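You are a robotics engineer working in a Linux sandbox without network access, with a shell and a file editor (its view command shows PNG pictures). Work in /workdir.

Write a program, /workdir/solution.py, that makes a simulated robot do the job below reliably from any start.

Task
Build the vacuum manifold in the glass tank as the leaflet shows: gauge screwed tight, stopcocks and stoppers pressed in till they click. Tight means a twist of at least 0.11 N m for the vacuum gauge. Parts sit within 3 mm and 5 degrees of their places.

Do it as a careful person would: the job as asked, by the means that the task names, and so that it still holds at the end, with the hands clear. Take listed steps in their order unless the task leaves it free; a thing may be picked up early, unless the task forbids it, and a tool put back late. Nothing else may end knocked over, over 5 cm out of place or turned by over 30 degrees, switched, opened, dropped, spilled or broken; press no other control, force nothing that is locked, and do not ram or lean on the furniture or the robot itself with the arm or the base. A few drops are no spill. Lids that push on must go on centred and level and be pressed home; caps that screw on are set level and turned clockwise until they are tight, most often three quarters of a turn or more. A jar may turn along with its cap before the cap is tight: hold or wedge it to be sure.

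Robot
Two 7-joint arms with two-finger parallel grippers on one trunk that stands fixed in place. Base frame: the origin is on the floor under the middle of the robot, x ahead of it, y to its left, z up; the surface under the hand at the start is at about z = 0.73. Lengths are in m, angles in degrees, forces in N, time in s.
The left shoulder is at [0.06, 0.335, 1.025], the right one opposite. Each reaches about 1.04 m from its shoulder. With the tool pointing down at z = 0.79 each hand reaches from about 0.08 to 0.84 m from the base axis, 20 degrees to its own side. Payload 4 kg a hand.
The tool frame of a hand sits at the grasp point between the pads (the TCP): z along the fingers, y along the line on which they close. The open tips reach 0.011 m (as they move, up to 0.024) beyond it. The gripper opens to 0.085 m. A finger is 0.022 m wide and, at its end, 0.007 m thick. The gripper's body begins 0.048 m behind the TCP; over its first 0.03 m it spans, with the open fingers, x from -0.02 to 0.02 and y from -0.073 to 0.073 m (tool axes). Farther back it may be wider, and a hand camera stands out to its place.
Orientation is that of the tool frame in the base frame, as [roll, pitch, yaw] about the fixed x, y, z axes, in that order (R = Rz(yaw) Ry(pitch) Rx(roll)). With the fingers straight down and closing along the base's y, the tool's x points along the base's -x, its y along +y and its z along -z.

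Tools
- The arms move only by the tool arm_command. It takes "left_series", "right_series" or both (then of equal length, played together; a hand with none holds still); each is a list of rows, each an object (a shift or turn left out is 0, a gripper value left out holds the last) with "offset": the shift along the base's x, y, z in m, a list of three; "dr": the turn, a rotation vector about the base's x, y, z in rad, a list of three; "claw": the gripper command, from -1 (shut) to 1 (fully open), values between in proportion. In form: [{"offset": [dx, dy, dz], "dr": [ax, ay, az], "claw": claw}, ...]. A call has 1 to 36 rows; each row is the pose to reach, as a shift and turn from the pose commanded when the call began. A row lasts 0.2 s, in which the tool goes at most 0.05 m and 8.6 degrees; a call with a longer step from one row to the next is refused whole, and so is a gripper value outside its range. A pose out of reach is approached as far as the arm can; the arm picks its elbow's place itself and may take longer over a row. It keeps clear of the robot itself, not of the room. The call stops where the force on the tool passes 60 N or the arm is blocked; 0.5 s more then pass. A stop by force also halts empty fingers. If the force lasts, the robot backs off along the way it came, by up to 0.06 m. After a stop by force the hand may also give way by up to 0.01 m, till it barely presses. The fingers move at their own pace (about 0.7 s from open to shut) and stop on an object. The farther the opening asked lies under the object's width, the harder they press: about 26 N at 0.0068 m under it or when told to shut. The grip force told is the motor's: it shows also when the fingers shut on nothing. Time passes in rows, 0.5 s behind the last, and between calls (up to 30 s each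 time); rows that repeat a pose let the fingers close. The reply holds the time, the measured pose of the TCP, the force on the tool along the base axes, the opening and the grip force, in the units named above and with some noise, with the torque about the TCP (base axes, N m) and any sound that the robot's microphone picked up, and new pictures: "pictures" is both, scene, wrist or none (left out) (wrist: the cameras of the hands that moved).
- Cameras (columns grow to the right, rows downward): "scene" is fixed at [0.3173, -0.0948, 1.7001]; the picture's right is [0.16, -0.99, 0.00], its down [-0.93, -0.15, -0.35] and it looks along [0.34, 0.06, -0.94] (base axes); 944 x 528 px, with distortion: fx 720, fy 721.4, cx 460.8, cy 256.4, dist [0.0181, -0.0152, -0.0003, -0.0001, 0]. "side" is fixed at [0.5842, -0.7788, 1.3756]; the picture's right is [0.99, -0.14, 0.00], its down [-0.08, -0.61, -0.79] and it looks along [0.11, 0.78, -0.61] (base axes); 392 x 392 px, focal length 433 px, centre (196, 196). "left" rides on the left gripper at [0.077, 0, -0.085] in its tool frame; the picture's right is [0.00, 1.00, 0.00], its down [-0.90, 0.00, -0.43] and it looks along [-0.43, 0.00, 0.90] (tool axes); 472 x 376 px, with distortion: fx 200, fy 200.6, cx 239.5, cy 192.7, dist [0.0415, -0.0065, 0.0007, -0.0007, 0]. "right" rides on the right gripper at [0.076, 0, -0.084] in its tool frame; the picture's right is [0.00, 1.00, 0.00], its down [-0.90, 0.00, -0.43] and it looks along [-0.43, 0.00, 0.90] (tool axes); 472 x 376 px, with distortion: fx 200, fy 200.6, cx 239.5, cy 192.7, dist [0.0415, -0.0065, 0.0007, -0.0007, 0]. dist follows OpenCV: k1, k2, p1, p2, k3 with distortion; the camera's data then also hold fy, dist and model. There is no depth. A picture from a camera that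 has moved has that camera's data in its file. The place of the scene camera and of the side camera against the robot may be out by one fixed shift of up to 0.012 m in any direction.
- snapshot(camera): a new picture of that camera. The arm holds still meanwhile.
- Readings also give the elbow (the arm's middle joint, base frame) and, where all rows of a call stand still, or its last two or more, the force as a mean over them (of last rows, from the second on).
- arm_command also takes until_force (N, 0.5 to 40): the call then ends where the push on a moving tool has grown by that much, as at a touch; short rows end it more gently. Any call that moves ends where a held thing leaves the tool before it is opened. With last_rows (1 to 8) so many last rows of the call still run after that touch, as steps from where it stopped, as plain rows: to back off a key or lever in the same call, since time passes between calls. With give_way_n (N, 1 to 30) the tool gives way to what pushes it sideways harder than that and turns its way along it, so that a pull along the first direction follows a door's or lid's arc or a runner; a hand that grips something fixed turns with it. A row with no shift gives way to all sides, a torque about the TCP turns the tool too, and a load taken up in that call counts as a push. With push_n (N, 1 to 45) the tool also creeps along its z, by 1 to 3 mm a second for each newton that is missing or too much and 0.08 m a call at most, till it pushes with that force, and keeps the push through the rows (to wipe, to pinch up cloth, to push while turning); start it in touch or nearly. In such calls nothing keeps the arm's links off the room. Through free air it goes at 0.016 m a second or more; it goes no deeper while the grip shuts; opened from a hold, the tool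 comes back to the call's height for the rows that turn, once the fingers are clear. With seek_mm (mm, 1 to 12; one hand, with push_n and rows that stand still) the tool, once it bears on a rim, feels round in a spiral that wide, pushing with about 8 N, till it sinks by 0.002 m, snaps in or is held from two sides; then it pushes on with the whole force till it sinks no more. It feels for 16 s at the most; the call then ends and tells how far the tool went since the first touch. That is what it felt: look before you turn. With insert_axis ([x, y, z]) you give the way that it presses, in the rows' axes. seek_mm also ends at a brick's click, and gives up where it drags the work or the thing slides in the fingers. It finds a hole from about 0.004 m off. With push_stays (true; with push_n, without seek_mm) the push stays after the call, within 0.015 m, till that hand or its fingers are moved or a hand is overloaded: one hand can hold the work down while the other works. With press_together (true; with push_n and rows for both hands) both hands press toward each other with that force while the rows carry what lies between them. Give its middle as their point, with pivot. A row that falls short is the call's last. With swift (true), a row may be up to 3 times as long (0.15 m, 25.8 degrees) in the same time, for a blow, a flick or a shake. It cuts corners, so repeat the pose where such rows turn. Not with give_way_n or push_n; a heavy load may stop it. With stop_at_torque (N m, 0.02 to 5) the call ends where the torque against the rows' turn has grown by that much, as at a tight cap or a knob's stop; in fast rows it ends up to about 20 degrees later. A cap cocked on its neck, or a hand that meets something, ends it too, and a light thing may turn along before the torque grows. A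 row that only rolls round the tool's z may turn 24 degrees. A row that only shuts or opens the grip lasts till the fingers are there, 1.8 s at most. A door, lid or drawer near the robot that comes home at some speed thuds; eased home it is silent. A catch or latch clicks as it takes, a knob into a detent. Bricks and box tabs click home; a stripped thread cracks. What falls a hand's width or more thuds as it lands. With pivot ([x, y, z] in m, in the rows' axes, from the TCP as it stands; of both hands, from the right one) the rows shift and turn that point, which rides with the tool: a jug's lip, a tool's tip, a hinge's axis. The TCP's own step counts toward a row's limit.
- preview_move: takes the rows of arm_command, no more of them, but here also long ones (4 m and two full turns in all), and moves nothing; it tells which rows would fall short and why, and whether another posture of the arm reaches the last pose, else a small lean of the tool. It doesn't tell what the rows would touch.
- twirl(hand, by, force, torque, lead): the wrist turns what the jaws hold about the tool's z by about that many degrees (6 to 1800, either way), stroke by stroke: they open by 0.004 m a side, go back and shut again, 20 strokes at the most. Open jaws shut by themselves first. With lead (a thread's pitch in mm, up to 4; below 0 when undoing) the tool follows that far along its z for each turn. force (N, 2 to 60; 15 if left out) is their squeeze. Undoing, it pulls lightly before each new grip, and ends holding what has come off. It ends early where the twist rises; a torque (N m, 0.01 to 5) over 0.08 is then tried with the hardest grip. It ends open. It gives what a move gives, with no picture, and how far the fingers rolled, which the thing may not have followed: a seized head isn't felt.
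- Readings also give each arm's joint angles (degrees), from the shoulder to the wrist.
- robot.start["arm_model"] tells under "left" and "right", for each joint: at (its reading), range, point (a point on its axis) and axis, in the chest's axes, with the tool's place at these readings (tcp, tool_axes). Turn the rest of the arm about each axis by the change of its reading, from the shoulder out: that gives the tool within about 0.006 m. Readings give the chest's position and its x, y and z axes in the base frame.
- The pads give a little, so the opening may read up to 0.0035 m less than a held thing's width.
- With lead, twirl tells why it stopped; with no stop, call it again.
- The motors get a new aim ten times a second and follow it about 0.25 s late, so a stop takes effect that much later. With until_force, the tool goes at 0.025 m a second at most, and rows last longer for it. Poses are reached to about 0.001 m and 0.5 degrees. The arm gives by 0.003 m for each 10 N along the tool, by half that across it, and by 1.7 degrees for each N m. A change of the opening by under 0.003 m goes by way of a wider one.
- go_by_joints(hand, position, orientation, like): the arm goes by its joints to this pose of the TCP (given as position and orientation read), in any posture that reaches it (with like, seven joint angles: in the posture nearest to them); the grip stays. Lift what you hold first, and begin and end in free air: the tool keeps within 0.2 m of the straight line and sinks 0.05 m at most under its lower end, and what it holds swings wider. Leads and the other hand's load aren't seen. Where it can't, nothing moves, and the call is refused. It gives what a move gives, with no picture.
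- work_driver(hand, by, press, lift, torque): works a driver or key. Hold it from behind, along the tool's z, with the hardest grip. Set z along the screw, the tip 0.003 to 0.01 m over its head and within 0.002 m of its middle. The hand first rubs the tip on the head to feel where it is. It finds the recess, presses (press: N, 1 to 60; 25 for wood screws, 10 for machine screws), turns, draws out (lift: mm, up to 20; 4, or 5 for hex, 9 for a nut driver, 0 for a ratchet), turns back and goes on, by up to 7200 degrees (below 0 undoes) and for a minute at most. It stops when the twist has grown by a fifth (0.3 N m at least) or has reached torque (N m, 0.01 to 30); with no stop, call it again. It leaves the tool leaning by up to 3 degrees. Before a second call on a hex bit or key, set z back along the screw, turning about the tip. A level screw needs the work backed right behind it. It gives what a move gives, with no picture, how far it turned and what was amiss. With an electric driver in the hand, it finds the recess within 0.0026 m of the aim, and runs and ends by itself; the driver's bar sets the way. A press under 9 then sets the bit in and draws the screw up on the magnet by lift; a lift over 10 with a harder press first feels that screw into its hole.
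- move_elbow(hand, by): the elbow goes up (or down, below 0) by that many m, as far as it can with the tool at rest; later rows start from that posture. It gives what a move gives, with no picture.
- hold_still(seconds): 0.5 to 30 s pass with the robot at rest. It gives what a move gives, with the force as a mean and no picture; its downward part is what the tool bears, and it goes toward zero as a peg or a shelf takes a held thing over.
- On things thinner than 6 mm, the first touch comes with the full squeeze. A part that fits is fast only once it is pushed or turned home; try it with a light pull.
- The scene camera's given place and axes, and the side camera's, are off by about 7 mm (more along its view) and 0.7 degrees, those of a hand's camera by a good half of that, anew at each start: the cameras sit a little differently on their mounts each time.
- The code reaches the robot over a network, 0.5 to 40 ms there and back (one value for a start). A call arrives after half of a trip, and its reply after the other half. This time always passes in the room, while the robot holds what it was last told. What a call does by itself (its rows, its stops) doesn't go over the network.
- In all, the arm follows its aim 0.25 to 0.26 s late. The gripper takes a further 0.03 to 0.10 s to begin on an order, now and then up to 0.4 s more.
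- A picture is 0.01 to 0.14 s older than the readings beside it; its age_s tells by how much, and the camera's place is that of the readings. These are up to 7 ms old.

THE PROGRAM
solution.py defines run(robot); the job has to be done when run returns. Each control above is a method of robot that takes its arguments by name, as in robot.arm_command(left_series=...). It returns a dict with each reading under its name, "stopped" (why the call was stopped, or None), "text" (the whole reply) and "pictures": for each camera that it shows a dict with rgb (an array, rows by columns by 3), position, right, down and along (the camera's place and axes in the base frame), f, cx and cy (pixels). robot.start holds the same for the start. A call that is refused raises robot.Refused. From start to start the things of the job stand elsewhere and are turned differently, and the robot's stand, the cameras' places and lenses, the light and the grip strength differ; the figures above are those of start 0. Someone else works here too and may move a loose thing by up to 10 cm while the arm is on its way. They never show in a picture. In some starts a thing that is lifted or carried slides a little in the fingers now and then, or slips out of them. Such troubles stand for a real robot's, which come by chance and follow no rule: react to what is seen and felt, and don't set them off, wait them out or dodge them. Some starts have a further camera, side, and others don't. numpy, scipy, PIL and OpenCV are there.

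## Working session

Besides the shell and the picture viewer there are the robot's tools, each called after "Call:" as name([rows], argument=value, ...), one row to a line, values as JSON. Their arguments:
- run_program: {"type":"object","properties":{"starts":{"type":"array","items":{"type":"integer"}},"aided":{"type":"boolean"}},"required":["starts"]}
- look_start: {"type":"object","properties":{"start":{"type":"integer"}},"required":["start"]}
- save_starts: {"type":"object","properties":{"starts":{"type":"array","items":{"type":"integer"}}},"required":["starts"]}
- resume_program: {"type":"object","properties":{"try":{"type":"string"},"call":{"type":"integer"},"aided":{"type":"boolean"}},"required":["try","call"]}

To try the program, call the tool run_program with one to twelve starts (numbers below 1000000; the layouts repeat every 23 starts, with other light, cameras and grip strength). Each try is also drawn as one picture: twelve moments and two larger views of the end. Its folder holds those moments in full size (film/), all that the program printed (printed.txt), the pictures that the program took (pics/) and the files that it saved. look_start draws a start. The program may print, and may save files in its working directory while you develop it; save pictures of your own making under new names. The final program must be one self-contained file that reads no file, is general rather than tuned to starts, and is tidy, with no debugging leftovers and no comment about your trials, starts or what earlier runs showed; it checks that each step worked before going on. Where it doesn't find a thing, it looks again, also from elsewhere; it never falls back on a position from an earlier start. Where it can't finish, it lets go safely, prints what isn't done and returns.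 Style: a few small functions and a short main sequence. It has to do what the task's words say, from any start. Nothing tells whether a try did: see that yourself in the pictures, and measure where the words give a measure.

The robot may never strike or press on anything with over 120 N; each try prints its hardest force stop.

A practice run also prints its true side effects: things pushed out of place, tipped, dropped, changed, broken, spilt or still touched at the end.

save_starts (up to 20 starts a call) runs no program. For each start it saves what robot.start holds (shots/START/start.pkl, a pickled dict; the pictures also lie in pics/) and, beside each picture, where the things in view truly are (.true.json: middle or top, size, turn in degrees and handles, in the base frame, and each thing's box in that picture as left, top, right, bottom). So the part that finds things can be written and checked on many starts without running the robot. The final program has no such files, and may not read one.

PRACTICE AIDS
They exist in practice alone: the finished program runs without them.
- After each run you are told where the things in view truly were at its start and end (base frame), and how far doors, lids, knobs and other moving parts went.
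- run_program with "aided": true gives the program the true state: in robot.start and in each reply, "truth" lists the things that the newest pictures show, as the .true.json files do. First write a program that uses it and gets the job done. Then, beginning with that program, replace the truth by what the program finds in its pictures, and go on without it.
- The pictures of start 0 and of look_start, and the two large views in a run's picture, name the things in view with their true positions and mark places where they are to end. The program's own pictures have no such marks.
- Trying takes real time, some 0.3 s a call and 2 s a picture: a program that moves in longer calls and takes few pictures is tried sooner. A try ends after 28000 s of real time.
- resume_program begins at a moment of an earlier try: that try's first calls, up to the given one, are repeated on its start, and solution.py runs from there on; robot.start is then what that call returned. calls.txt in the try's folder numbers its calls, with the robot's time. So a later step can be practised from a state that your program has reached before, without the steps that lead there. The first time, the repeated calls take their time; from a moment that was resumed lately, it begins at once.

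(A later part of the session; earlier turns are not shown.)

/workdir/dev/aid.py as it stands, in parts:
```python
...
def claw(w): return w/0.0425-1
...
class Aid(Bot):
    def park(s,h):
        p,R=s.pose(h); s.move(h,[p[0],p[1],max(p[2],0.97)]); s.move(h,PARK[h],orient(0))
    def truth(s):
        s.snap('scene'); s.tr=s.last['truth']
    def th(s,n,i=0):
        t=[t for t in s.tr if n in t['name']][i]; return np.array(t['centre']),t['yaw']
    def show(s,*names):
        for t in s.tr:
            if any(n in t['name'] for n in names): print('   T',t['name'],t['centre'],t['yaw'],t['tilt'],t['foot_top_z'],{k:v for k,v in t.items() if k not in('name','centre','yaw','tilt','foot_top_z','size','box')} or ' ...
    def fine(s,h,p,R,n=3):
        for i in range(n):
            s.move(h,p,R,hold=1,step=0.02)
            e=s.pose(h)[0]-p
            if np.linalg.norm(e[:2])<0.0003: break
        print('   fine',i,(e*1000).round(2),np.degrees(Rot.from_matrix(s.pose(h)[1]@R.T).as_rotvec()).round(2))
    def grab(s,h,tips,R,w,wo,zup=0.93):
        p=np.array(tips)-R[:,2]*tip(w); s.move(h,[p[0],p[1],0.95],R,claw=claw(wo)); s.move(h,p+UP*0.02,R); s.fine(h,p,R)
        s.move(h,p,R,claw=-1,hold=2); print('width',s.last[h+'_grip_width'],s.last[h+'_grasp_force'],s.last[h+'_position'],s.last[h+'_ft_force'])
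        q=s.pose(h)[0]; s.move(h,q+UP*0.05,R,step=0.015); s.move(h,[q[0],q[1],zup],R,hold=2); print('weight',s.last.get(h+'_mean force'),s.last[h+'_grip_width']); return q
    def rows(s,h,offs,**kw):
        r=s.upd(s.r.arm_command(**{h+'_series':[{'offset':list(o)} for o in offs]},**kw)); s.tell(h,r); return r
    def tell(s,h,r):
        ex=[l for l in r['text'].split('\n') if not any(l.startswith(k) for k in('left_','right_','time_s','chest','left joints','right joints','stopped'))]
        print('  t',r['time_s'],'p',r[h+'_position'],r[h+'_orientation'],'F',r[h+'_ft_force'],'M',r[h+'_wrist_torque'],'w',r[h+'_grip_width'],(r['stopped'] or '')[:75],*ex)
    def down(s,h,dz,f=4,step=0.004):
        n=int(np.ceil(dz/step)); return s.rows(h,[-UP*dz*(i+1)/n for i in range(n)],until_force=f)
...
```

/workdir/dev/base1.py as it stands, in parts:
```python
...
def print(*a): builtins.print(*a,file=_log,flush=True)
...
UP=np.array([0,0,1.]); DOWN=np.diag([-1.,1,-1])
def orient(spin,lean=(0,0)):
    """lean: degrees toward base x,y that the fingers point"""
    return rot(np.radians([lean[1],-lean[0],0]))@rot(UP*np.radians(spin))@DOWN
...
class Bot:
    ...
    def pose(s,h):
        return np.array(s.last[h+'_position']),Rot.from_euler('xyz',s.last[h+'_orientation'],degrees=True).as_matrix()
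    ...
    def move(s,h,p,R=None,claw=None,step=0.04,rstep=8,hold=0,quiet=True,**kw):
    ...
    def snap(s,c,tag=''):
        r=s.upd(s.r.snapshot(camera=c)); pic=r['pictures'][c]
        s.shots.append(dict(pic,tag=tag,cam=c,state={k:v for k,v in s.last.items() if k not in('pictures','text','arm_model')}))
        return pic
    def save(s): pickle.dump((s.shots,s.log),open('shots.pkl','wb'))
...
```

```bash
cd /workdir; cut -c1-260 runs/011_start6/log.txt | sed 's/the force on the tool changed by as much as/FC/' | tail -n +8; wc -l runs/011_start6/calls.txt
```

```text
   fine 2 [ 0.6  -0.1   0.32] [0.13 0.18 0.2 ]
width 0.0152 32.5 [0.5716, -0.059, 0.7798] [-0.6, -0.5, 0.3]
weight [0.08, -0.31, 0.56] 0.0152
   fine 2 [ 0.7 -0.1 -1. ] [0.5 0.3 0. ]
flush at 0.8938
  t 376.8 p [0.6554, -0.047, 0.8931] [-179.6, -0.4, 90.0] F [0.5, -0.4, 0.5] M [-0.01, 0.04, 0.0] w 0.0152 stopped in row 5 (right hand): FC 
   T stopcock [0.653, -0.047, 0.86] -90.0 3 [0.843, 0.877] 
   T stopcock [0.647, -0.285, 0.746] -26.0 0 [0.73, 0.763] 
  t 378.0 p [0.6555, -0.0461, 0.893] [-179.7, -0.4, 90.0] F [0.0, -0.8, 3.4] M [-0.08, 0.0, 0.01] w 0.0152 
  t 379.1 p [0.6554, -0.0459, 0.893] [-179.7, -0.4, 90.0] F [0.4, -0.9, 2.1] M [-0.02, -0.02, 0.02] w 0.0152 
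  t 380.2 p [0.6553, -0.0457, 0.8929] [-179.7, -0.5, 90.0] F [0.7, -0.3, 4.0] M [-0.03, 0.0, 0.02] w 0.0152 
  t 381.4 p [0.6553, -0.0458, 0.8929] [-179.8, -0.6, 90.1] F [0.2, 0.0, 4.4] M [-0.01, -0.03, -0.01] w 0.0152 
  t 382.5 p [0.6554, -0.0458, 0.8928] [-179.8, -0.6, 90.1] F [-0.1, 0.1, 6.6] M [0.01, -0.02, 0.03] w 0.0152 
  t 383.6 p [0.6554, -0.0461, 0.8927] [180.0, -0.8, 90.1] F [-0.4, 0.5, 6.0] M [0.07, -0.03, 0.03] w 0.0152 
  t 384.8 p [0.6558, -0.046, 0.8927] [-179.9, -0.7, 90.0] F [-1.4, 0.3, 9.2] M [0.03, 0.02, 0.0] w 0.0152 
  t 385.9 p [0.6564, -0.046, 0.8926] [-179.9, -0.7, 90.0] F [-0.6, -0.5, 10.0] M [0.02, 0.02, 0.03] w 0.0152 
  t 387.0 p [0.6566, -0.0457, 0.8926] [180.0, -0.6, 90.0] F [-1.4, -0.6, 10.7] M [-0.07, -0.03, 0.01] w 0.0152 
  t 388.2 p [0.6568, -0.0456, 0.8925] [179.9, -0.7, 90.0] F [-1.2, -1.0, 11.9] M [-0.04, 0.01, -0.01] w 0.0152 
  t 389.3 p [0.657, -0.0456, 0.8926] [179.9, -0.7, 90.0] F [-0.3, -0.7, 13.1] M [-0.02, 0.05, 0.0] w 0.0146 
  t 390.4 p [0.6572, -0.0458, 0.8926] [179.9, -0.9, 90.0] F [-0.9, 0.6, 12.8] M [0.02, 0.04, 0.03] w 0.0146 
  t 391.6 p [0.6576, -0.0454, 0.8926] [179.8, -0.8, 90.0] F [-1.4, -0.7, 14.6] M [0.0, 0.02, 0.01] w 0.0146 
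  t 392.8 p [0.658, -0.0453, 0.8925] [179.6, -0.7, 89.9] F [-0.4, -0.9, 17.4] M [-0.04, -0.01, 0.0] w 0.0146 
  t 393.9 p [0.6586, -0.0454, 0.8921] [179.5, -0.7, 89.9] F [-1.2, -0.9, 17.2] M [0.03, 0.03, 0.02] w 0.0146 
  t 395.1 p [0.6589, -0.0453, 0.8921] [179.4, -0.6, 89.9] F [-0.9, -1.4, 18.5] M [0.01, 0.05, -0.01] w 0.0146 
  t 396.2 p [0.6587, -0.0454, 0.8921] [179.3, -0.8, 89.9] F [0.2, 0.2, 18.4] M [0.03, -0.05, 0.02] w 0.0146 
  t 397.4 p [0.6587, -0.0453, 0.892] [179.2, -0.6, 89.8] F [-0.3, -1.3, 19.5] M [-0.05, 0.01, 0.0] w 0.0146 
  t 398.5 p [0.6587, -0.0451, 0.8919] [179.2, -0.7, 89.8] F [-0.5, -0.9, 21.1] M [-0.05, -0.01, -0.02] w 0.0146 
  t 399.6 p [0.6585, -0.0451, 0.891] [179.2, -0.8, 89.9] F [0.1, 0.3, 21.4] M [0.01, 0.01, -0.01] w 0.0146 
  t 400.8 p [0.6591, -0.0451, 0.8904] [179.3, -0.8, 89.9] F [-0.8, -0.8, 21.8] M [-0.05, 0.04, -0.01] w 0.0146 
  t 401.9 p [0.6589, -0.0449, 0.8898] [179.2, -0.8, 89.9] F [-0.7, 0.2, 22.7] M [-0.03, 0.02, 0.0] w 0.0146 
   T manifold cover [0.656, 0.027, 0.835] 90.0 0 [0.826, 0.844] 
   T stopcock [0.656, -0.045, 0.86] -91.0 1 [0.843, 0.877] 
   T stopcock [0.647, -0.285, 0.746] -26.0 0 [0.73, 0.763] 
  t 404.5 p [0.658, -0.0453, 0.8899] [179.4, -0.7, 89.9] F [2.2, 1.1, 11.0] M [0.09, -0.12, 0.0] w 0.0146 
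   T manifold cover [0.656, 0.027, 0.835] 90.0 0 [0.826, 0.844] 
   T stopcock [0.655, -0.045, 0.86] -91.0 1 [0.843, 0.877] 
   T stopcock [0.647, -0.285, 0.746] -26.0 0 [0.73, 0.763] 
  t 405.5 p [0.6575, -0.0453, 0.8902] [179.5, -0.7, 89.9] F [-0.6, 0.1, 0.9] M [-0.04, 0.03, -0.02] w 0.0146 stopped in row 2 (right hand): FC 
   T manifold cover [0.656, 0.027, 0.835] 90.0 0 [0.826, 0.844] 
   T stopcock [0.638, -0.056, 0.85] -65.0 90 [0.839, 0.862] 
   T stopcock [0.647, -0.285, 0.746] -26.0 0 [0.73, 0.763] 
   fine 2 [-0.7   0.3  -0.29] [-0.09  0.   -0.14]
width 0.019 32.5 [0.5389, 0.3332, 0.805] [-0.4, 0.1, -0.1]
weight [-0.24, -0.09, 0.41] 0.019
   fine 2 [ 0.  -0.9 -0. ] [ 0.18 -0.1  -0.12]
flush at 0.9440000000000001
  t 433.1 p [0.627, -0.0558, 0.9334] [179.8, 25.2, 179.9] F [0.7, 0.7, 1.5] M [0.01, -0.01, 0.0] w 0.019 
   T green cartridge [0.638, -0.056, 0.893] -126.0 0 [0.858, 0.928] 
  t 434.3 p [0.6269, -0.0559, 0.9332] [179.8, 25.2, 179.9] F [-0.2, 0.7, 2.6] M [-0.03, -0.01, 0.0] w 0.019 
  t 435.5 p [0.6273, -0.0556, 0.9332] [179.9, 25.2, 179.9] F [0.6, 0.4, 4.4] M [-0.02, -0.02, -0.02] w 0.019 
  t 436.6 p [0.6274, -0.0558, 0.933] [179.8, 25.3, 179.9] F [0.4, 0.6, 4.2] M [0.0, -0.05, 0.01] w 0.019 
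  t 437.7 p [0.6275, -0.0559, 0.9329] [179.9, 25.4, 179.9] F [-0.4, 0.4, 5.2] M [0.0, -0.05, 0.03] w 0.019 
  t 438.9 p [0.6278, -0.0559, 0.9329] [179.9, 25.4, 179.9] F [0.0, 0.0, 5.9] M [0.06, -0.07, 0.0] w 0.019 
  t 440.0 p [0.6273, -0.0554, 0.9328] [180.0, 25.6, 180.0] F [0.0, -0.2, 7.4] M [-0.03, -0.12, 0.0] w 0.019 
  t 441.1 p [0.6277, -0.0558, 0.9327] [179.9, 25.6, 179.9] F [-0.5, 0.9, 9.2] M [0.02, -0.04, 0.03] w 0.019 
  t 442.3 p [0.6276, -0.0559, 0.9326] [179.9, 25.7, 180.0] F [0.3, 0.5, 9.7] M [0.07, -0.09, 0.04] w 0.019 
  t 443.4 p [0.628, -0.0557, 0.9325] [180.0, 25.7, 180.0] F [-1.6, 0.5, 11.4] M [0.02, -0.07, -0.01] w 0.019 
  t 444.6 p [0.6285, -0.0562, 0.9324] [179.9, 25.8, -180.0] F [-1.1, 1.1, 13.0] M [0.04, -0.05, 0.03] w 0.019 
   T green cartridge [0.64, -0.056, 0.892] -125.0 0 [0.857, 0.928] 
   T stopcock [0.641, -0.058, 0.85] -65.0 90 [0.839, 0.861] 
   T stopcock [0.647, -0.285, 0.746] -26.0 0 [0.73, 0.763] 
  t 446.7 p [0.6269, -0.0552, 0.9313] [179.7, 25.2, 179.9] F [-0.2, 0.3, 1.4] M [0.07, -0.04, 0.02] w 0.019 
   T green cartridge [0.638, -0.055, 0.891] -125.0 0 [0.856, 0.927] 
  t 447.8 p [0.6271, -0.0557, 0.9312] [179.7, 25.1, 179.9] F [0.5, -0.3, 1.5] M [0.04, 0.0, -0.02] w 0.019 stopped in row 3 (left hand): FC w
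   T green cartridge [0.635, -0.042, 0.86] -151.0 70 [0.838, 0.882] 
   T stopcock [0.641, -0.06, 0.85] -65.0 90 [0.839, 0.861] 
   T stopcock [0.647, -0.285, 0.746] -26.0 0 [0.73, 0.763] 
   fine 2 [-0.49  0.8   0.28] [-0.27  0.4   0.17]
width 0.0173 32.9 [0.4769, -0.1325, 0.7646] [0.2, -0.8, 1.6]
weight [-0.55, -0.25, 0.78] 0.0173
   fine 2 [ 0.4 -0.5 -0.5] [-0.27 -0.4   0.37]
flush at 0.9296
  t 475.7 p [0.6243, -0.0411, 0.9172] [-179.7, 25.4, -179.5] F [0.7, -0.3, -0.6] M [-0.05, -0.02, 0.0] w 0.0173 
   T cartridge stopper [0.636, -0.041, 0.892] 57.0 2 [0.882, 0.902] 
  t 476.9 p [0.6251, -0.041, 0.9171] [-179.7, 25.4, -179.5] F [0.7, 0.4, -0.4] M [-0.03, 0.01, -0.01] w 0.0173 
  t 478.0 p [0.625, -0.0421, 0.9153] [-179.7, 25.4, -179.5] F [-0.5, 0.7, 0.2] M [0.03, 0.03, 0.01] w 0.0173 
  t 479.1 p [0.6249, -0.042, 0.914] [-179.7, 25.4, -179.5] F [0.1, -0.6, -0.2] M [-0.01, -0.02, -0.03] w 0.0173 
  t 480.4 p [0.625, -0.0417, 0.9131] [-179.7, 25.4, -179.5] F [0.1, 0.3, -0.6] M [0.03, 0.0, -0.01] w 0.0173 
  t 481.6 p [0.625, -0.0417, 0.913] [-179.7, 25.4, -179.5] F [-0.5, 0.4, -0.1] M [0.01, -0.02, 0.0] w 0.0173 
  t 482.7 p [0.624, -0.0427, 0.9123] [-179.7, 25.4, -179.5] F [-0.5, 0.1, 0.1] M [0.01, 0.03, -0.02] w 0.0173 
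  t 483.8 p [0.625, -0.0431, 0.9109] [-179.7, 25.4, -179.5] F [-0.6, -0.2, 0.9] M [0.01, -0.01, -0.01] w 0.0173 
  t 485.0 p [0.624, -0.0421, 0.9096] [-179.7, 25.4, -179.5] F [0.2, -0.4, 0.0] M [-0.03, -0.02, 0.02] w 0.0173 
  t 486.1 p [0.6239, -0.0421, 0.9078] [-179.7, 25.4, -179.5] F [0.6, 0.2, 0.2] M [0.02, -0.02, 0.01] w 0.0173 
  t 487.2 p [0.624, -0.0421, 0.9079] [-179.7, 25.4, -179.5] F [0.1, -1.0, 0.9] M [-0.01, 0.0, 0.0] w 0.0173 
  t 488.4 p [0.6243, -0.042, 0.9068] [-179.7, 25.4, -179.5] F [-0.4, 0.4, -0.6] M [0.01, 0.0, -0.01] w 0.0173 
  t 489.5 p [0.6243, -0.0418, 0.9048] [-179.7, 25.4, -179.5] F [-0.5, -0.4, 0.4] M [0.01, 0.01, -0.01] w 0.0173 
  t 490.6 p [0.6242, -0.0417, 0.9043] [-179.7, 25.4, -179.5] F [0.1, 0.2, 0.8] M [0.01, 0.0, -0.01] w 0.0173 
  t 491.8 p [0.6237, -0.0418, 0.904] [-179.7, 25.4, -179.5] F [-1.4, -0.2, 2.2] M [-0.02, 0.0, 0.01] w 0.0173 
  t 492.9 p [0.6243, -0.0417, 0.9034] [-179.7, 25.4, -179.6] F [-0.7, -0.6, 1.8] M [0.0, -0.03, 0.01] w 0.0173 
  t 494.1 p [0.6238, -0.0414, 0.9028] [-179.7, 25.4, -179.5] F [-0.8, 0.7, 2.3] M [-0.02, -0.03, -0.01] w 0.0173 
  t 495.2 p [0.6238, -0.0407, 0.9025] [-179.8, 25.5, -179.5] F [-0.4, 0.2, 2.2] M [0.02, 0.0, 0.01] w 0.0173 
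  t 496.3 p [0.6243, -0.0408, 0.9023] [-179.8, 25.5, -179.5] F [-0.6, 0.7, 3.4] M [0.0, -0.04, 0.0] w 0.0173 
  t 497.4 p [0.6243, -0.0408, 0.9017] [-179.9, 25.6, -179.5] F [-0.5, 0.9, 3.5] M [-0.03, -0.04, 0.01] w 0.0173 
  t 498.6 p [0.6244, -0.0407, 0.9014] [-179.9, 25.7, -179.4] F [0.0, 0.9, 5.2] M [0.04, -0.03, 0.01] w 0.0173 
  t 499.7 p [0.6246, -0.0396, 0.9011] [-179.9, 25.8, -179.4] F [-0.2, 0.5, 7.6] M [0.03, -0.07, -0.04] w 0.0173 
  t 500.9 p [0.6246, -0.0393, 0.9007] [-180.0, 25.8, -179.4] F [-1.1, 1.2, 6.7] M [0.0, -0.06, 0.04] w 0.0173 
   T green cartridge [0.636, -0.046, 0.86] -146.0 71 [0.837, 0.883] 
   T cartridge stopper [0.636, -0.04, 0.876] 57.0 2 [0.866, 0.886] 
  t 501.8 p [0.6246, -0.0423, 0.9014] [-179.8, 25.4, -179.5] F [0.5, -0.1, 2.1] M [-0.02, -0.02, -0.03] w 0.0173 
right n 1 e [ 0.   0.  -0.2] [-0.1 -0.  -0. ] q [7.2, 47.7, -48.6, 84.9, 65.4, 55.8, 103.6] el 1.312 F [0.0, -0.6, -1.1]  heard: thud
   T green cartridge [0.637, -0.05, 0.86] -143.0 70 [0.836, 0.884] 
   T stopcock [0.644, -0.065, 0.851] -63.0 90 [0.842, 0.86] 
   T cartridge stopper [0.52, 0.054, 0.739] -60.0 90 [0.727, 0.752] 
   T stopcock [0.647, -0.285, 0.746] -26.0 0 [0.73, 0.763] 
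355 runs/011_start6/calls.txt
```

```bash
cd /workdir; cat > dev/e6.py <<'E'
def axis(b,i=0):
    c,yaw=b.th('stopcock',i); a=np.radians(yaw); return c+0.0027*np.array([-np.sin(a),np.cos(a),0]),yaw
def seek(b,h,f,mm=4,**kw):
    return b.rows(h,[[0,0,0]]*3,push_n=f,seek_mm=mm,insert_axis=[0,0,-1],**kw)
def run(robot):
    b=Aid(robot); h='right'; b.truth()
    T,ty=b.th('cover'); P=T+[0,-0.073,0]
    c,yaw=axis(b); q=b.grab(h,[c[0],c[1],0.753],orient(yaw),0.0145,0.035,0.91)
    R=orient(-90); b.move(h,[P[0],P[1],0.91],R); b.fine(h,np.array([P[0]+0.001,P[1]+0.001,q[2]+0.118]),R); b.snap(h,'over'); print('flush at',q[2]+0.114)
    b.down(h,0.016,3,0.002); b.truth(); b.show('stopcock'); seek(b,h,6); b.truth(); b.show('stopcock','cover')
    for f in (9,12,16,20,25):
        r=b.rows(h,[[0,0,0]]*6,push_n=f)
        if 'heard' in r['text']: break
    b.truth(); b.show('stopcock','cover')
    for i in range(3): b.rows(h,[[0,0,0.004]]*3)
    b.truth(); b.show('stopcock','cover')
    b.down(h,0.02,2,0.002)
    p,R=b.pose(h); b.move(h,p,R,claw=claw(0.03)); b.move(h,p+UP*0.02,R); b.snap(h,'done'); b.move(h,p+[-0.1,-0.1,0.06],R); b.park(h)
    b.truth(); b.show('stopcock','cover')
    P=axis(b)[0]
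    if abs(P[2]-0.8525)>0.002: return b.save()
    h='left'; c,yaw=b.th('green'); R=orient(0,(25,0)); q=b.grab(h,[c[0],c[1],0.783],R,0.019,0.04,0.99)
    b.move(h,[P[0]-0.0103,P[1],0.99],R); dz=0.869-0.73; b.fine(h,np.array([P[0]+q[0]-c[0]+0.001,P[1]+q[1]-c[1]+0.001,q[2]+dz+0.004]),R); b.snap(h,'over'); print('flush at',q[2]+dz)
    b.down(h,0.016,3,0.002); b.truth(); b.show('green'); seek(b,h,8); b.truth(); b.show('green','stopcock')
    try: b.rows(h,[[0,0,0]]*6,push_n=14,insert_axis=[0,0,-1])
    except Exception as e: print(e)
    b.truth(); b.show('green')
    for i in range(2): b.rows(h,[[0,0,0.003]]*3)
    b.truth(); b.show('green')
    b.down(h,0.02,2,0.002)
    p,R=b.pose(h); b.move(h,p,R,claw=claw(0.035)); b.move(h,p+UP*0.02,R); b.snap(h,'done'); b.move(h,p+[-0.1,0.1,0.06],R); b.park(h)
    b.truth(); b.show('green','stopcock')
    P=b.th('green')[0]
    if abs(P[2]-0.896)>0.003: return b.save()
    h='right'; R=orient(0,(25,0)); c,yaw=b.th('stopper'); q=b.grab(h,[c[0],c[1],0.742],R,0.018,0.04,0.99)
    b.move(h,[P[0]-0.0103,P[1],0.99],R); dz=P[2]+0.035-0.73; b.fine(h,np.array([P[0]+q[0]-c[0]+0.001,P[1]+q[1]-c[1]+0.001,q[2]+dz+0.004]),R); b.snap(h,'over'); print('flush at',q[2]+dz)
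    b.down(h,0.016,3,0.002); b.truth(); b.show('stopper'); seek(b,h,6); b.truth(); b.show('green','stopper')
    for i in range(8):
        r=b.rows(h,[[0,0,-0.003]]*3)
        if 'heard' in r['text'] or r[h+'_ft_force'][2]>25: break
    b.truth(); b.show('green','stopper')
    b.rows(h,[[0,0,0.005]]*2); p,R=b.pose(h); b.move(h,p,R,claw=claw(0.035)); b.move(h,p+UP*0.02,R); b.snap(h,'done'); b.move(h,p+[-0.1,-0.1,0.03],R); b.park(h)
    b.truth(); b.show('green','stop')
    b.save()
E
cat dev/base1.py dev/aid.py dev/e6.py > solution.py
```

```text
(no output)
```

Call:
resume_program(try="010_start6", call=224, aided=true)

```text
start 6: the program ran to its end; ended at 455 s after 66 calls; force stops 0; side effects: none; picture: runs/012_start6/film.png
truly, at the start (base frame, m): manifold tank middle [0.655, 0.027, 0.778], turned -90.0 degrees; collecting rack middle [0.513, 0.238, 0.77], turned 176.0 degrees; tank gasket middle [0.482, 0.08, 0.735], turned -108.0 degrees; manifold cover middle [0.473, -0.267, 0.739], turned 104.0 degrees; collecting tube middle [0.654, 0.312, 0.771], turned -92.0 degrees; orange cartridge middle [0.766, 0.202, 0.765], turned -5.0 degrees; collecting tube middle [0.653, 0.276, 0.771], turned -92.0 degrees; green cartridge middle [0.549, 0.333, 0.765], turned -126.0 degrees; collecting tube middle [0.652, 0.24, 0.771], turned -92.0 degrees; purple cartridge middle [0.761, 0.126, 0.765], turned -153.0 degrees; collecting tube middle [0.65, 0.204, 0.771], turned -92.0 degrees; yellow cartridge middle [0.754, -0.038, 0.765], turned -92.0 degrees; vacuum gauge middle [0.75, -0.138, 0.75], turned 75.0 degrees; stopcock middle [0.572, -0.059, 0.746], turned -8.0 degrees; cartridge stopper middle [0.487, -0.132, 0.739], turned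 58.0 degrees; stopcock middle [0.647, -0.285, 0.746], turned -26.0 degrees
truly, at the end (base frame, m): manifold tank middle [0.655, 0.027, 0.778], turned -90.0 degrees; collecting rack middle [0.504, 0.3, 0.77], turned 175.0 degrees; tank gasket middle [0.655, 0.028, 0.825], turned -90.0 degrees; manifold cover middle [0.655, 0.028, 0.835], turned 90.0 degrees; collecting tube middle [0.654, 0.313, 0.771], turned -92.0 degrees; orange cartridge middle [0.766, 0.202, 0.765], turned -5.0 degrees; collecting tube middle [0.577, 0.294, 0.771], turned -92.0 degrees; green cartridge middle [0.655, -0.044, 0.893], turned -110.0 degrees; collecting tube middle [0.464, 0.304, 0.771], turned -91.0 degrees; purple cartridge middle [0.761, 0.126, 0.765], turned -153.0 degrees; collecting tube middle [0.431, 0.306, 0.771], turned -92.0 degrees; yellow cartridge middle [0.754, -0.038, 0.765], turned -92.0 degrees; vacuum gauge middle [0.655, 0.028, 0.856], turned 24.0 degrees; stopcock middle [0.652, -0.045, 0.852], turned -90.0 degrees; cartridge stopper middle [0.487, -0.132, 0.739], turned 58.0 degrees; stopcock middle [0.647, -0.285, 0.746], turned -26.0 degrees
```

```bash
cd /workdir; cut -c1-420 runs/012_start6/log.txt | sed 's/the force on the tool changed by as much as/FC/' | grep -v '0.647, -0.285'; wc -l runs/012_start6/calls.txt
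```

```text
   fine 2 [ 0.42 -1.37  0.42] [ 0.11  0.09 -0.1 ]
width 0.0148 32.2 [0.5723, -0.0551, 0.778] [-0.1, 0.3, 0.3]
weight [-0.13, -0.01, 0.7] 0.0148
   fine 2 [ 0.   0.4 -0.2] [ 0.4 -0.1  0.1]
flush at 0.892
  t 378.7 p [0.6566, -0.0454, 0.8918] [179.7, -0.5, 90.1] F [-0.1, 0.8, 0.4] M [0.05, -0.03, 0.01] w 0.0148 stopped in row 5 (right hand): FC 
   T stopcock [0.654, -0.045, 0.86] -90.0 1 [0.844, 0.877] 
  t 383.6 p [0.6546, -0.0446, 0.883] [-179.9, 0.0, 90.0] F [0.7, -1.5, 0.5] M [0.06, -0.01, 0.0] w 0.0148 stopped in row 3 (right hand): it sank and bears again, or is held from two the right tool went since the first touch: [-0.0024, 0.0008, -0.0087] heard: snap
   T manifold cover [0.655, 0.028, 0.835] 89.0 0 [0.826, 0.844] 
   T stopcock [0.652, -0.045, 0.852] -90.0 0 [0.835, 0.868] 
  t 385.3 p [0.6546, -0.0446, 0.883] [-180.0, 0.0, 90.0] F [-1.8, -1.6, 8.7] M [-0.03, 0.11, 0.03] w 0.0148 
  t 387.1 p [0.6547, -0.0446, 0.883] [179.9, 0.0, 90.0] F [-3.1, -2.1, 11.1] M [0.03, 0.1, 0.05] w 0.0148 
  t 388.8 p [0.6549, -0.0445, 0.8829] [179.8, 0.0, 90.0] F [-3.9, -3.3, 15.5] M [-0.05, 0.12, 0.02] w 0.0148 
  t 390.6 p [0.6551, -0.0444, 0.8829] [179.7, 0.0, 90.0] F [-5.0, -4.7, 19.9] M [-0.08, 0.11, 0.01] w 0.0148 
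  t 392.3 p [0.6552, -0.0436, 0.8814] [179.5, -0.1, 90.0] F [-6.4, -4.8, 25.2] M [-0.09, 0.21, 0.0] w 0.0148 
   T manifold cover [0.656, 0.028, 0.835] 90.0 0 [0.826, 0.844] 
   T stopcock [0.653, -0.045, 0.852] -90.0 0 [0.835, 0.868] 
  t 393.4 p [0.6553, -0.0436, 0.8814] [179.5, -0.1, 90.0] F [-4.2, -3.2, 20.5] M [-0.1, 0.15, 0.05] w 0.0148 
  t 394.6 p [0.6555, -0.0436, 0.8814] [179.6, -0.1, 90.0] F [-2.1, -2.4, 14.4] M [-0.05, 0.02, 0.01] w 0.0148 
  t 395.7 p [0.6555, -0.0436, 0.8814] [179.7, -0.1, 90.0] F [-0.7, -2.1, 9.1] M [0.0, -0.03, 0.02] w 0.0148 
   T manifold cover [0.656, 0.029, 0.835] 90.0 0 [0.826, 0.844] 
   T stopcock [0.653, -0.044, 0.852] -90.0 0 [0.835, 0.868] 
  t 396.7 p [0.6548, -0.0437, 0.8815] [179.5, -0.1, 90.0] F [0.0, -0.3, 0.7] M [0.02, -0.02, -0.03] w 0.0148 stopped in row 2 (right hand): FC 
   T manifold cover [0.655, 0.028, 0.835] 90.0 0 [0.826, 0.844] 
   T stopcock [0.652, -0.045, 0.852] -90.0 0 [0.835, 0.868] 
   fine 2 [ 0.3   0.   -1.49] [-0.  -0.  -0.1]
width 0.019 33.0 [0.5387, 0.3329, 0.805] [0.5, 0.9, 0.7]
weight [-0.42, 0.03, 1.04] 0.019
   fine 2 [0.6 0.2 1. ] [-0.  -0.1 -0.1]
flush at 0.9440000000000001
  t 424.8 p [0.6449, -0.045, 0.9412] [-180.0, 25.1, 179.8] F [-0.3, -0.2, 0.1] M [0.0, 0.0, -0.01] w 0.019 stopped in row 6 (left hand): FC w
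   T green cartridge [0.655, -0.045, 0.902] -126.0 0 [0.867, 0.937] 
  t 442.6 p [0.6445, -0.0454, 0.9296] [-179.8, 25.9, -177.7] F [-0.3, 0.8, 8.7] M [-0.08, -0.07, -0.02] w 0.0183  the left tool went since the first touch: [-0.0006, -0.0007, -0.0022]
   T green cartridge [0.655, -0.045, 0.893] -109.0 0 [0.858, 0.928] 
   T stopcock [0.652, -0.045, 0.852] -90.0 0 [0.835, 0.868] 
  t 444.3 p [0.6446, -0.045, 0.9296] [-179.5, 25.9, -178.5] F [-0.9, 0.2, 12.3] M [-0.06, -0.06, -0.01] w 0.0183 
   T green cartridge [0.655, -0.045, 0.893] -110.0 0 [0.858, 0.928] 
  t 445.5 p [0.6447, -0.045, 0.9296] [-179.6, 25.8, -178.5] F [-0.2, -0.2, 11.0] M [-0.05, -0.06, 0.0] w 0.0183 
  t 446.6 p [0.6448, -0.045, 0.9296] [-179.6, 25.8, -178.5] F [0.1, 0.0, 8.1] M [-0.06, -0.15, -0.04] w 0.0183 
   T green cartridge [0.655, -0.045, 0.893] -110.0 0 [0.858, 0.928] 
  t 447.8 p [0.6451, -0.0451, 0.9299] [-179.9, 25.4, -178.7] F [0.2, -0.2, 1.3] M [-0.01, 0.05, 0.01] w 0.0183 stopped in row 3 (left hand): FC w
   T green cartridge [0.655, -0.044, 0.893] -110.0 0 [0.858, 0.928] 
   T stopcock [0.652, -0.045, 0.852] -90.0 0 [0.835, 0.868] 
290 runs/012_start6/calls.txt
```

```bash
cd /workdir; cat > dev/e6.py <<'E'
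def seek(b,h,f,mm=4,**kw):
    return b.rows(h,[[0,0,0]]*3,push_n=f,seek_mm=mm,insert_axis=[0,0,-1],**kw)
def run(robot):
    b=Aid(robot); b.truth()
    P=b.th('green')[0]
    h='right'; R=orient(0,(25,0)); c,yaw=b.th('stopper'); q=b.grab(h,[c[0],c[1],0.741],R,0.018,0.04,0.99)
    b.move(h,[P[0]-0.0103,P[1],0.99],R); dz=P[2]+0.035-0.73; 
    for off in ([0.002,0.002,0],[0.003,0,0],[0,0.002,0],[0,0,0]):
        b.fine(h,np.array([P[0]+q[0]-c[0],P[1]+q[1]-c[1],q[2]+dz+0.005])+off,R); print('flush at',q[2]+dz,off)
        b.down(h,0.02,3,0.002); b.truth(); b.show('stopper','green')
        if b.pose(h)[0][2]<q[2]+dz-0.002: break
    for i in range(12):
        r=b.rows(h,[[0,0,-0.003]]*3)
        if 'heard' in r['text'] or r[h+'_ft_force'][2]>22: break
    b.truth(); b.show('green','stopper')
    b.rows(h,[[0,0,0.003]]*3)
    for i in range(6):
        r=b.rows(h,[[0,0,0.003]]*3)
        if r[h+'_ft_force'][2]<-4: break
    b.truth(); b.show('green','stopper')
    b.down(h,0.02,5,0.002)
    p,R=b.pose(h); b.move(h,p,R,claw=claw(0.035)); b.move(h,p+UP*0.02,R); b.snap(h,'done'); b.move(h,p+[-0.1,-0.1,0.03],R); b.park(h)
    b.truth(); b.show('green','stop')
    b.save()
E
cat dev/base1.py dev/aid.py dev/e6.py > solution.py
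```

```text
(no output)
```

Call:
resume_program(try="012_start6", call=290, aided=true)

```text
start 6: the program ran to its end; ended at 498 s after 39 calls; force stops 0; side effects: none; picture: runs/013_start6/film.png
truly, at the start (base frame, m): manifold tank middle [0.655, 0.027, 0.778], turned -90.0 degrees; collecting rack middle [0.513, 0.238, 0.77], turned 176.0 degrees; tank gasket middle [0.482, 0.08, 0.735], turned -108.0 degrees; manifold cover middle [0.473, -0.267, 0.739], turned 104.0 degrees; collecting tube middle [0.654, 0.312, 0.771], turned -92.0 degrees; orange cartridge middle [0.766, 0.202, 0.765], turned -5.0 degrees; collecting tube middle [0.653, 0.276, 0.771], turned -92.0 degrees; green cartridge middle [0.549, 0.333, 0.765], turned -126.0 degrees; collecting tube middle [0.652, 0.24, 0.771], turned -92.0 degrees; purple cartridge middle [0.761, 0.126, 0.765], turned -153.0 degrees; collecting tube middle [0.65, 0.204, 0.771], turned -92.0 degrees; yellow cartridge middle [0.754, -0.038, 0.765], turned -92.0 degrees; vacuum gauge middle [0.75, -0.138, 0.75], turned 75.0 degrees; stopcock middle [0.572, -0.059, 0.746], turned -8.0 degrees; cartridge stopper middle [0.487, -0.132, 0.739], turned 58.0 degrees; stopcock middle [0.647, -0.285, 0.746], turned -26.0 degrees
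truly, at the end (base frame, m): manifold tank middle [0.655, 0.027, 0.778], turned -90.0 degrees; collecting rack middle [0.504, 0.3, 0.77], turned 175.0 degrees; tank gasket middle [0.655, 0.028, 0.825], turned -90.0 degrees; manifold cover middle [0.655, 0.028, 0.835], turned 90.0 degrees; collecting tube middle [0.654, 0.313, 0.771], turned -92.0 degrees; orange cartridge middle [0.766, 0.202, 0.765], turned -5.0 degrees; collecting tube middle [0.577, 0.294, 0.771], turned -92.0 degrees; green cartridge middle [0.655, -0.044, 0.893], turned -110.0 degrees; collecting tube middle [0.464, 0.304, 0.771], turned -91.0 degrees; purple cartridge middle [0.761, 0.126, 0.765], turned -153.0 degrees; collecting tube middle [0.431, 0.306, 0.771], turned -92.0 degrees; yellow cartridge middle [0.754, -0.038, 0.765], turned -92.0 degrees; vacuum gauge middle [0.655, 0.028, 0.856], turned 24.0 degrees; stopcock middle [0.652, -0.045, 0.851], turned -90.0 degrees; cartridge stopper middle [0.655, -0.044, 0.931], turned 58.0 degrees; stopcock middle [0.647, -0.285, 0.746], turned -26.0 degrees
```

```bash
cd /workdir; cut -c1-420 runs/013_start6/log.txt | sed 's/the force on the tool changed by as much as/FC/' | grep -v '0.647, -0.285'; wc -l runs/013_start6/calls.txt
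```

```text
   fine 2 [ 0.81 -0.1   0.58] [-0.27 -0.1  -0.03]
width 0.0177 33.0 [0.4756, -0.1327, 0.7639] [0.2, -0.2, -0.2]
weight [-0.03, 0.12, 0.48] 0.0177
   fine 2 [1.3 0.7 0.5] [ 0.   0.4 -0.3]
flush at 0.9619000000000001 [0.002, 0.002, 0]
  t 473.0 p [0.6464, -0.0428, 0.9615] [179.9, 24.9, 179.7] F [0.1, -0.5, 1.6] M [0.0, -0.02, 0.0] w 0.0177 stopped in row 6 (right hand): FC 
   T green cartridge [0.655, -0.044, 0.893] -110.0 1 [0.858, 0.928] 
   T cartridge stopper [0.658, -0.043, 0.938] 57.0 0 [0.928, 0.947] 
   fine 2 [-0.7 -0.1  0.4] [0.09 0.1  0.24]
flush at 0.9619000000000001 [0.003, 0, 0]
  t 478.0 p [0.6446, -0.0444, 0.9547] [180.0, 24.7, -179.7] F [-0.8, 0.6, 0.7] M [-0.01, 0.06, -0.01] w 0.0177 stopped in row 8 (right hand): FC  heard: snap
   T green cartridge [0.656, -0.044, 0.893] -110.0 0 [0.858, 0.928] 
   T cartridge stopper [0.656, -0.044, 0.931] 58.0 0 [0.921, 0.94] 
  t 479.2 p [0.6444, -0.0444, 0.9545] [-180.0, 25.3, -179.7] F [-1.7, 0.3, 2.6] M [0.02, 0.04, -0.03] w 0.0177 
  t 480.4 p [0.6452, -0.0439, 0.9542] [180.0, 25.7, -179.7] F [-0.7, -0.4, 6.7] M [0.01, -0.02, 0.0] w 0.0177  heard: pop
   T green cartridge [0.656, -0.044, 0.893] -110.0 1 [0.858, 0.928] 
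   T cartridge stopper [0.657, -0.044, 0.93] 58.0 1 [0.921, 0.94] 
  t 481.5 p [0.6456, -0.0445, 0.9544] [179.9, 25.4, -179.7] F [-0.3, 0.1, 5.1] M [0.0, -0.08, 0.0] w 0.0177 
  t 482.6 p [0.6458, -0.0438, 0.9546] [-179.9, 25.3, -179.7] F [0.1, 0.4, 0.8] M [-0.03, -0.05, 0.04] w 0.0177 
  t 483.8 p [0.6464, -0.0448, 0.9577] [180.0, 25.2, -179.7] F [0.5, -0.3, -0.9] M [0.03, 0.04, -0.04] w 0.0177 
  t 484.9 p [0.6451, -0.0437, 0.9606] [-180.0, 25.3, -179.7] F [-0.4, -0.3, -0.2] M [-0.02, -0.01, -0.01] w 0.0177 
  t 486.1 p [0.6457, -0.0436, 0.9634] [180.0, 25.2, -179.7] F [1.2, -0.1, -0.7] M [-0.03, 0.0, 0.0] w 0.0177 
  t 487.2 p [0.6457, -0.0447, 0.9657] [180.0, 25.2, -179.7] F [-0.3, -0.4, 0.3] M [0.03, 0.01, 0.02] w 0.0177 
  t 488.3 p [0.6458, -0.0449, 0.9689] [180.0, 25.2, -179.7] F [0.1, -0.8, -0.5] M [0.01, 0.02, 0.0] w 0.0177 
   T green cartridge [0.656, -0.045, 0.907] -110.0 1 [0.872, 0.943] 
   T cartridge stopper [0.657, -0.045, 0.945] 58.0 1 [0.935, 0.955] 
  t 491.2 p [0.6455, -0.0441, 0.9546] [180.0, 25.2, -179.7] F [-0.5, 0.5, 0.5] M [0.02, -0.07, 0.02] w 0.0177 stopped in row 10 (right hand): FC
   T green cartridge [0.655, -0.044, 0.893] -110.0 0 [0.858, 0.928] 
   T stopcock [0.652, -0.045, 0.851] -90.0 0 [0.835, 0.868] 
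   T cartridge stopper [0.655, -0.044, 0.931] 58.0 0 [0.921, 0.94] 
329 runs/013_start6/calls.txt
```

```bash
cd /workdir; cat > dev/e6.py <<'E'
def axis(b,i=0):
    c,yaw=b.th('stopcock',i); a=np.radians(yaw); return c+0.0027*np.array([-np.sin(a),np.cos(a),0]),yaw
def steps(b,h,d,n,top):
    for i in range(n):
        r=b.rows(h,[d]*3)
        if 'heard' in r['text'] or np.linalg.norm(r[h+'_ft_force'])>top: break
def run(robot):
    b=Aid(robot); b.truth(); h='right'
    c,_=b.th('stopper'); R=orient(0,(25,0))
    if c[2]<0.9: c,_=b.th('green'); c=c+[0,0,0.02]
    p=np.array([c[0],c[1],c[2]+0.001])-R[:,2]*0.0244
    b.move(h,[p[0]-0.05,p[1],0.99],R,claw=claw(0.04)); b.move(h,p+UP*0.02,R); b.fine(h,p,R); b.move(h,p,R,claw=-1,hold=2); b.tell(h,b.last)
    steps(b,h,[0,0,0.003],6,20); b.truth(); b.show('green','stop')
    b.move(h,p+UP*0.02,R); b.move(h,[0.55,-0.15,0.96],orient(0,(10,0))); b.truth(); b.show('green','stopper'); b.move(h,[0.52,-0.15,0.84],orient(0,(10,0))); b.move(h,b.pose(h)[0],claw=claw(0.04)); b.move(h,[0.52,-0.15,0.92]); b.truth(); b.show('green','stop')
    c,yaw=axis(b); R=orient(-90); p=np.array([c[0],c[1],0.858+0.0244])
    b.move(h,p+UP*0.03,R); b.fine(h,p,R); b.move(h,p,R,claw=-1,hold=2); b.tell(h,b.last); print('pull')
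    steps(b,h,[0,0,0.002],10,25); b.truth(); b.show('stopcock','cover')
    print('push'); b.down(h,0.03,2,0.002); steps(b,h,[0,0,-0.002],4,7); b.truth(); b.show('stopcock','cover')
    print('pull'); steps(b,h,[0,0,0.002],10,25); b.truth(); b.show('stopcock','cover')
    b.save()
E
cat dev/base1.py dev/aid.py dev/e6.py > solution.py
```

```text
(no output)
```

Call:
resume_program(try="013_start6", call=329, aided=true)

```text
start 6: the program ran to its end; ended at 540 s after 39 calls; force stops 0; side effects: vm cock0 is still touched; picture: runs/014_start6/film.png
truly, at the start (base frame, m): manifold tank middle [0.655, 0.027, 0.778], turned -90.0 degrees; collecting rack middle [0.513, 0.238, 0.77], turned 176.0 degrees; tank gasket middle [0.482, 0.08, 0.735], turned -108.0 degrees; manifold cover middle [0.473, -0.267, 0.739], turned 104.0 degrees; collecting tube middle [0.654, 0.312, 0.771], turned -92.0 degrees; orange cartridge middle [0.766, 0.202, 0.765], turned -5.0 degrees; collecting tube middle [0.653, 0.276, 0.771], turned -92.0 degrees; green cartridge middle [0.549, 0.333, 0.765], turned -126.0 degrees; collecting tube middle [0.652, 0.24, 0.771], turned -92.0 degrees; purple cartridge middle [0.761, 0.126, 0.765], turned -153.0 degrees; collecting tube middle [0.65, 0.204, 0.771], turned -92.0 degrees; yellow cartridge middle [0.754, -0.038, 0.765], turned -92.0 degrees; vacuum gauge middle [0.75, -0.138, 0.75], turned 75.0 degrees; stopcock middle [0.572, -0.059, 0.746], turned -8.0 degrees; cartridge stopper middle [0.487, -0.132, 0.739], turned 58.0 degrees; stopcock middle [0.647, -0.285, 0.746], turned -26.0 degrees
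truly, at the end (base frame, m): manifold tank middle [0.655, 0.027, 0.778], turned -90.0 degrees; collecting rack middle [0.504, 0.3, 0.77], turned 175.0 degrees; tank gasket middle [0.656, 0.028, 0.825], turned -90.0 degrees; manifold cover middle [0.656, 0.028, 0.835], turned 90.0 degrees; collecting tube middle [0.654, 0.313, 0.771], turned -92.0 degrees; orange cartridge middle [0.766, 0.202, 0.765], turned -5.0 degrees; collecting tube middle [0.577, 0.294, 0.771], turned -92.0 degrees; green cartridge middle [0.545, -0.144, 0.739], turned -88.0 degrees; collecting tube middle [0.464, 0.304, 0.771], turned -91.0 degrees; purple cartridge middle [0.761, 0.126, 0.765], turned -153.0 degrees; collecting tube middle [0.431, 0.306, 0.771], turned -92.0 degrees; yellow cartridge middle [0.754, -0.038, 0.765], turned -92.0 degrees; vacuum gauge middle [0.656, 0.028, 0.856], turned 25.0 degrees; stopcock middle [0.654, -0.045, 0.858], turned -90.0 degrees; cartridge stopper middle [0.582, -0.141, 0.739], turned 88.0 degrees; stopcock middle [0.647, -0.285, 0.746], turned -26.0 degrees
```

```bash
cd /workdir; cut -c1-420 runs/014_start6/log.txt | sed 's/the force on the tool changed by as much as/FC/; s/\] \[[-0-9., ]*\] F/] F/' | grep -v '0.647, -0.285'
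```

```text
   fine 2 [-0.39 -0.7  -0.01] [-0.18 -0.1  -0.08]
  t 507.6 p [0.645, -0.0431, 0.9542] F [0.3, -1.1, 0.4] M [-0.04, 0.03, -0.02] w 0.0174 
  t 508.8 p [0.6451, -0.0433, 0.9571] F [1.2, 0.4, -0.2] M [-0.02, 0.02, 0.01] w 0.0174 
  t 509.9 p [0.645, -0.0435, 0.9598] F [0.4, -0.5, 0.4] M [-0.03, -0.02, 0.01] w 0.0174 
  t 511.1 p [0.6459, -0.0435, 0.9629] F [0.0, -0.1, -0.4] M [0.03, 0.04, 0.01] w 0.0174 
  t 512.2 p [0.6452, -0.0426, 0.9662] F [-0.7, 0.9, -1.2] M [-0.04, -0.01, 0.01] w 0.0174 
  t 513.3 p [0.6458, -0.0425, 0.969] F [-0.2, 1.1, -0.9] M [-0.01, 0.0, -0.02] w 0.0174 
  t 514.5 p [0.6456, -0.043, 0.9717] F [-0.5, 1.0, -0.1] M [0.01, -0.02, -0.01] w 0.0174 
   T green cartridge [0.657, -0.043, 0.911] -110.0 0 [0.876, 0.946] 
   T stopcock [0.653, -0.044, 0.851] -90.0 0 [0.835, 0.868] 
   T cartridge stopper [0.657, -0.043, 0.948] 58.0 0 [0.939, 0.958] 
   T green cartridge [0.545, -0.15, 0.9] -109.0 15 [0.863, 0.937] 
   T cartridge stopper [0.555, -0.15, 0.936] 59.0 15 [0.924, 0.948] 
   T green cartridge [0.545, -0.144, 0.739] -88.0 89 [0.725, 0.752] 
   T stopcock [0.653, -0.044, 0.851] -90.0 0 [0.835, 0.868] 
   T cartridge stopper [0.582, -0.141, 0.739] 88.0 89 [0.729, 0.75] 
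   fine 0 [-0.   0.2 -0.6] [ 0.2 -0.2 -0.1]
right n 1 e [-0.2 -0.3  0.6] [ 0.2 -0.1 -0. ] q [13.6, 61.5, -39.4, 43.9, 34.2, 82.4, 50.0] el 1.2285 F [-0.3, -0.2, -0.1]  heard: snap
  t 526.1 p [0.6555, -0.0443, 0.883] F [-0.3, -0.2, -0.1] M [0.0, 0.04, 0.06] w 0.0148  heard: snap
pull
  t 527.3 p [0.6566, -0.0441, 0.8861] F [-0.4, 0.7, -0.3] M [-0.02, 0.01, 0.02] w 0.0148  heard: pop
   T manifold cover [0.656, 0.028, 0.835] 90.0 0 [0.826, 0.844] 
   T stopcock [0.654, -0.044, 0.855] -90.0 0 [0.839, 0.872] 
push
  t 528.5 p [0.656, -0.0443, 0.8823] F [-0.1, -1.1, -1.0] M [-0.01, 0.03, 0.01] w 0.0148 stopped in row 3 (right hand): FC  heard: snap
  t 529.6 p [0.6562, -0.0443, 0.8823] F [-2.4, -1.2, 1.1] M [0.01, 0.16, -0.02] w 0.0148 
  t 530.8 p [0.656, -0.0444, 0.8823] F [-1.0, 1.9, 3.7] M [0.0, 0.1, 0.01] w 0.0148 
  t 531.9 p [0.6561, -0.0443, 0.8822] F [-1.9, -0.9, 6.6] M [-0.02, 0.19, -0.01] w 0.0148 
  t 533.0 p [0.6561, -0.0443, 0.8822] F [-1.7, 0.1, 7.3] M [-0.05, 0.15, 0.03] w 0.0148 
   T manifold cover [0.656, 0.028, 0.835] 90.0 0 [0.826, 0.844] 
   T stopcock [0.654, -0.045, 0.852] -90.0 0 [0.835, 0.868] 
pull
  t 534.2 p [0.6561, -0.0443, 0.8822] F [-1.1, -1.0, 5.2] M [-0.03, 0.1, 0.03] w 0.0148 
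  t 535.4 p [0.6561, -0.0443, 0.8822] F [-1.6, -0.8, 2.2] M [-0.04, 0.09, 0.04] w 0.0148 
  t 536.5 p [0.6563, -0.0443, 0.8822] F [-3.3, -1.2, 0.6] M [-0.01, 0.09, 0.02] w 0.0148 
  t 537.6 p [0.6564, -0.0443, 0.8823] F [-1.1, -0.1, -1.5] M [0.04, 0.09, 0.02] w 0.0148 
  t 538.8 p [0.6567, -0.0442, 0.8847] F [-2.2, -0.2, -2.7] M [-0.07, 0.17, -0.01] w 0.0148 
  t 539.9 p [0.6573, -0.0445, 0.8885] F [-1.7, 0.5, -0.2] M [0.01, 0.05, -0.03] w 0.0148  heard: pop
   T manifold cover [0.656, 0.028, 0.835] 90.0 0 [0.826, 0.844] 
   T stopcock [0.654, -0.045, 0.858] -90.0 2 [0.841, 0.874] 
```

```bash
cd /workdir; cat > dev/e6.py <<'E'
def steps(b,h,d,n,top):
    for i in range(n):
        r=b.rows(h,[d]*5); print('      mean',r.get(h+'_mean force'))
        if 'heard' in r['text'] or np.linalg.norm(r[h+'_ft_force'])>top: return 'heard' in r['text']
def run(robot):
    b=Aid(robot); b.truth(); h='right'
    c,_=b.th('green'); R=orient(0,(25,0))
    has=b.th('stopper')[0][2]>0.9
    p=np.array([c[0],c[1],0.932 if has else 0.912])-R[:,2]*0.0244
    b.move(h,[p[0]-0.05,p[1],0.99],R,claw=claw(0.04)); b.move(h,p+UP*0.02,R); b.fine(h,p,R); b.move(h,p,R,claw=-1,hold=2); b.tell(h,b.last)
    if has:
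        for f in (3,5,8,12,16):
            r=b.rows(h,[[0,0,0]]*8,push_n=f,insert_axis=[0,0,-1],give_way_n=1); print('      mean',r.get(h+'_mean force'))
            if 'heard' in r['text']: break
    else:
        print('side'); steps(b,h,[0.0015,0,0],8,6); b.truth(); b.show('green','stopcock','cover','manifold tank')
    b.truth(); b.show('green','stop')
    b.save()
E
cat dev/base1.py dev/aid.py dev/e6.py > solution.py
```

```text
(no output)
```

Call:
resume_program(try="013_start6", call=329, aided=true)

```text
start 6: the program ran to its end; ended at 510 s after 9 calls; force stops 0; side effects: vm stopper0 is still touched; picture: runs/015_start6/film.png
truly, at the start (base frame, m): manifold tank middle [0.655, 0.027, 0.778], turned -90.0 degrees; collecting rack middle [0.513, 0.238, 0.77], turned 176.0 degrees; tank gasket middle [0.482, 0.08, 0.735], turned -108.0 degrees; manifold cover middle [0.473, -0.267, 0.739], turned 104.0 degrees; collecting tube middle [0.654, 0.312, 0.771], turned -92.0 degrees; orange cartridge middle [0.766, 0.202, 0.765], turned -5.0 degrees; collecting tube middle [0.653, 0.276, 0.771], turned -92.0 degrees; green cartridge middle [0.549, 0.333, 0.765], turned -126.0 degrees; collecting tube middle [0.652, 0.24, 0.771], turned -92.0 degrees; purple cartridge middle [0.761, 0.126, 0.765], turned -153.0 degrees; collecting tube middle [0.65, 0.204, 0.771], turned -92.0 degrees; yellow cartridge middle [0.754, -0.038, 0.765], turned -92.0 degrees; vacuum gauge middle [0.75, -0.138, 0.75], turned 75.0 degrees; stopcock middle [0.572, -0.059, 0.746], turned -8.0 degrees; cartridge stopper middle [0.487, -0.132, 0.739], turned 58.0 degrees; stopcock middle [0.647, -0.285, 0.746], turned -26.0 degrees
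truly, at the end (base frame, m): manifold tank middle [0.655, 0.027, 0.778], turned -90.0 degrees; collecting rack middle [0.504, 0.3, 0.77], turned 175.0 degrees; tank gasket middle [0.655, 0.028, 0.825], turned -90.0 degrees; manifold cover middle [0.655, 0.028, 0.835], turned 90.0 degrees; collecting tube middle [0.654, 0.313, 0.771], turned -92.0 degrees; orange cartridge middle [0.766, 0.202, 0.765], turned -5.0 degrees; collecting tube middle [0.577, 0.294, 0.771], turned -92.0 degrees; green cartridge middle [0.655, -0.044, 0.893], turned -110.0 degrees; collecting tube middle [0.464, 0.304, 0.771], turned -91.0 degrees; purple cartridge middle [0.761, 0.126, 0.765], turned -153.0 degrees; collecting tube middle [0.431, 0.306, 0.771], turned -92.0 degrees; yellow cartridge middle [0.754, -0.038, 0.765], turned -92.0 degrees; vacuum gauge middle [0.655, 0.028, 0.856], turned 24.0 degrees; stopcock middle [0.653, -0.045, 0.852], turned -90.0 degrees; cartridge stopper middle [0.655, -0.044, 0.931], turned 58.0 degrees; stopcock middle [0.647, -0.285, 0.746], turned -26.0 degrees
```

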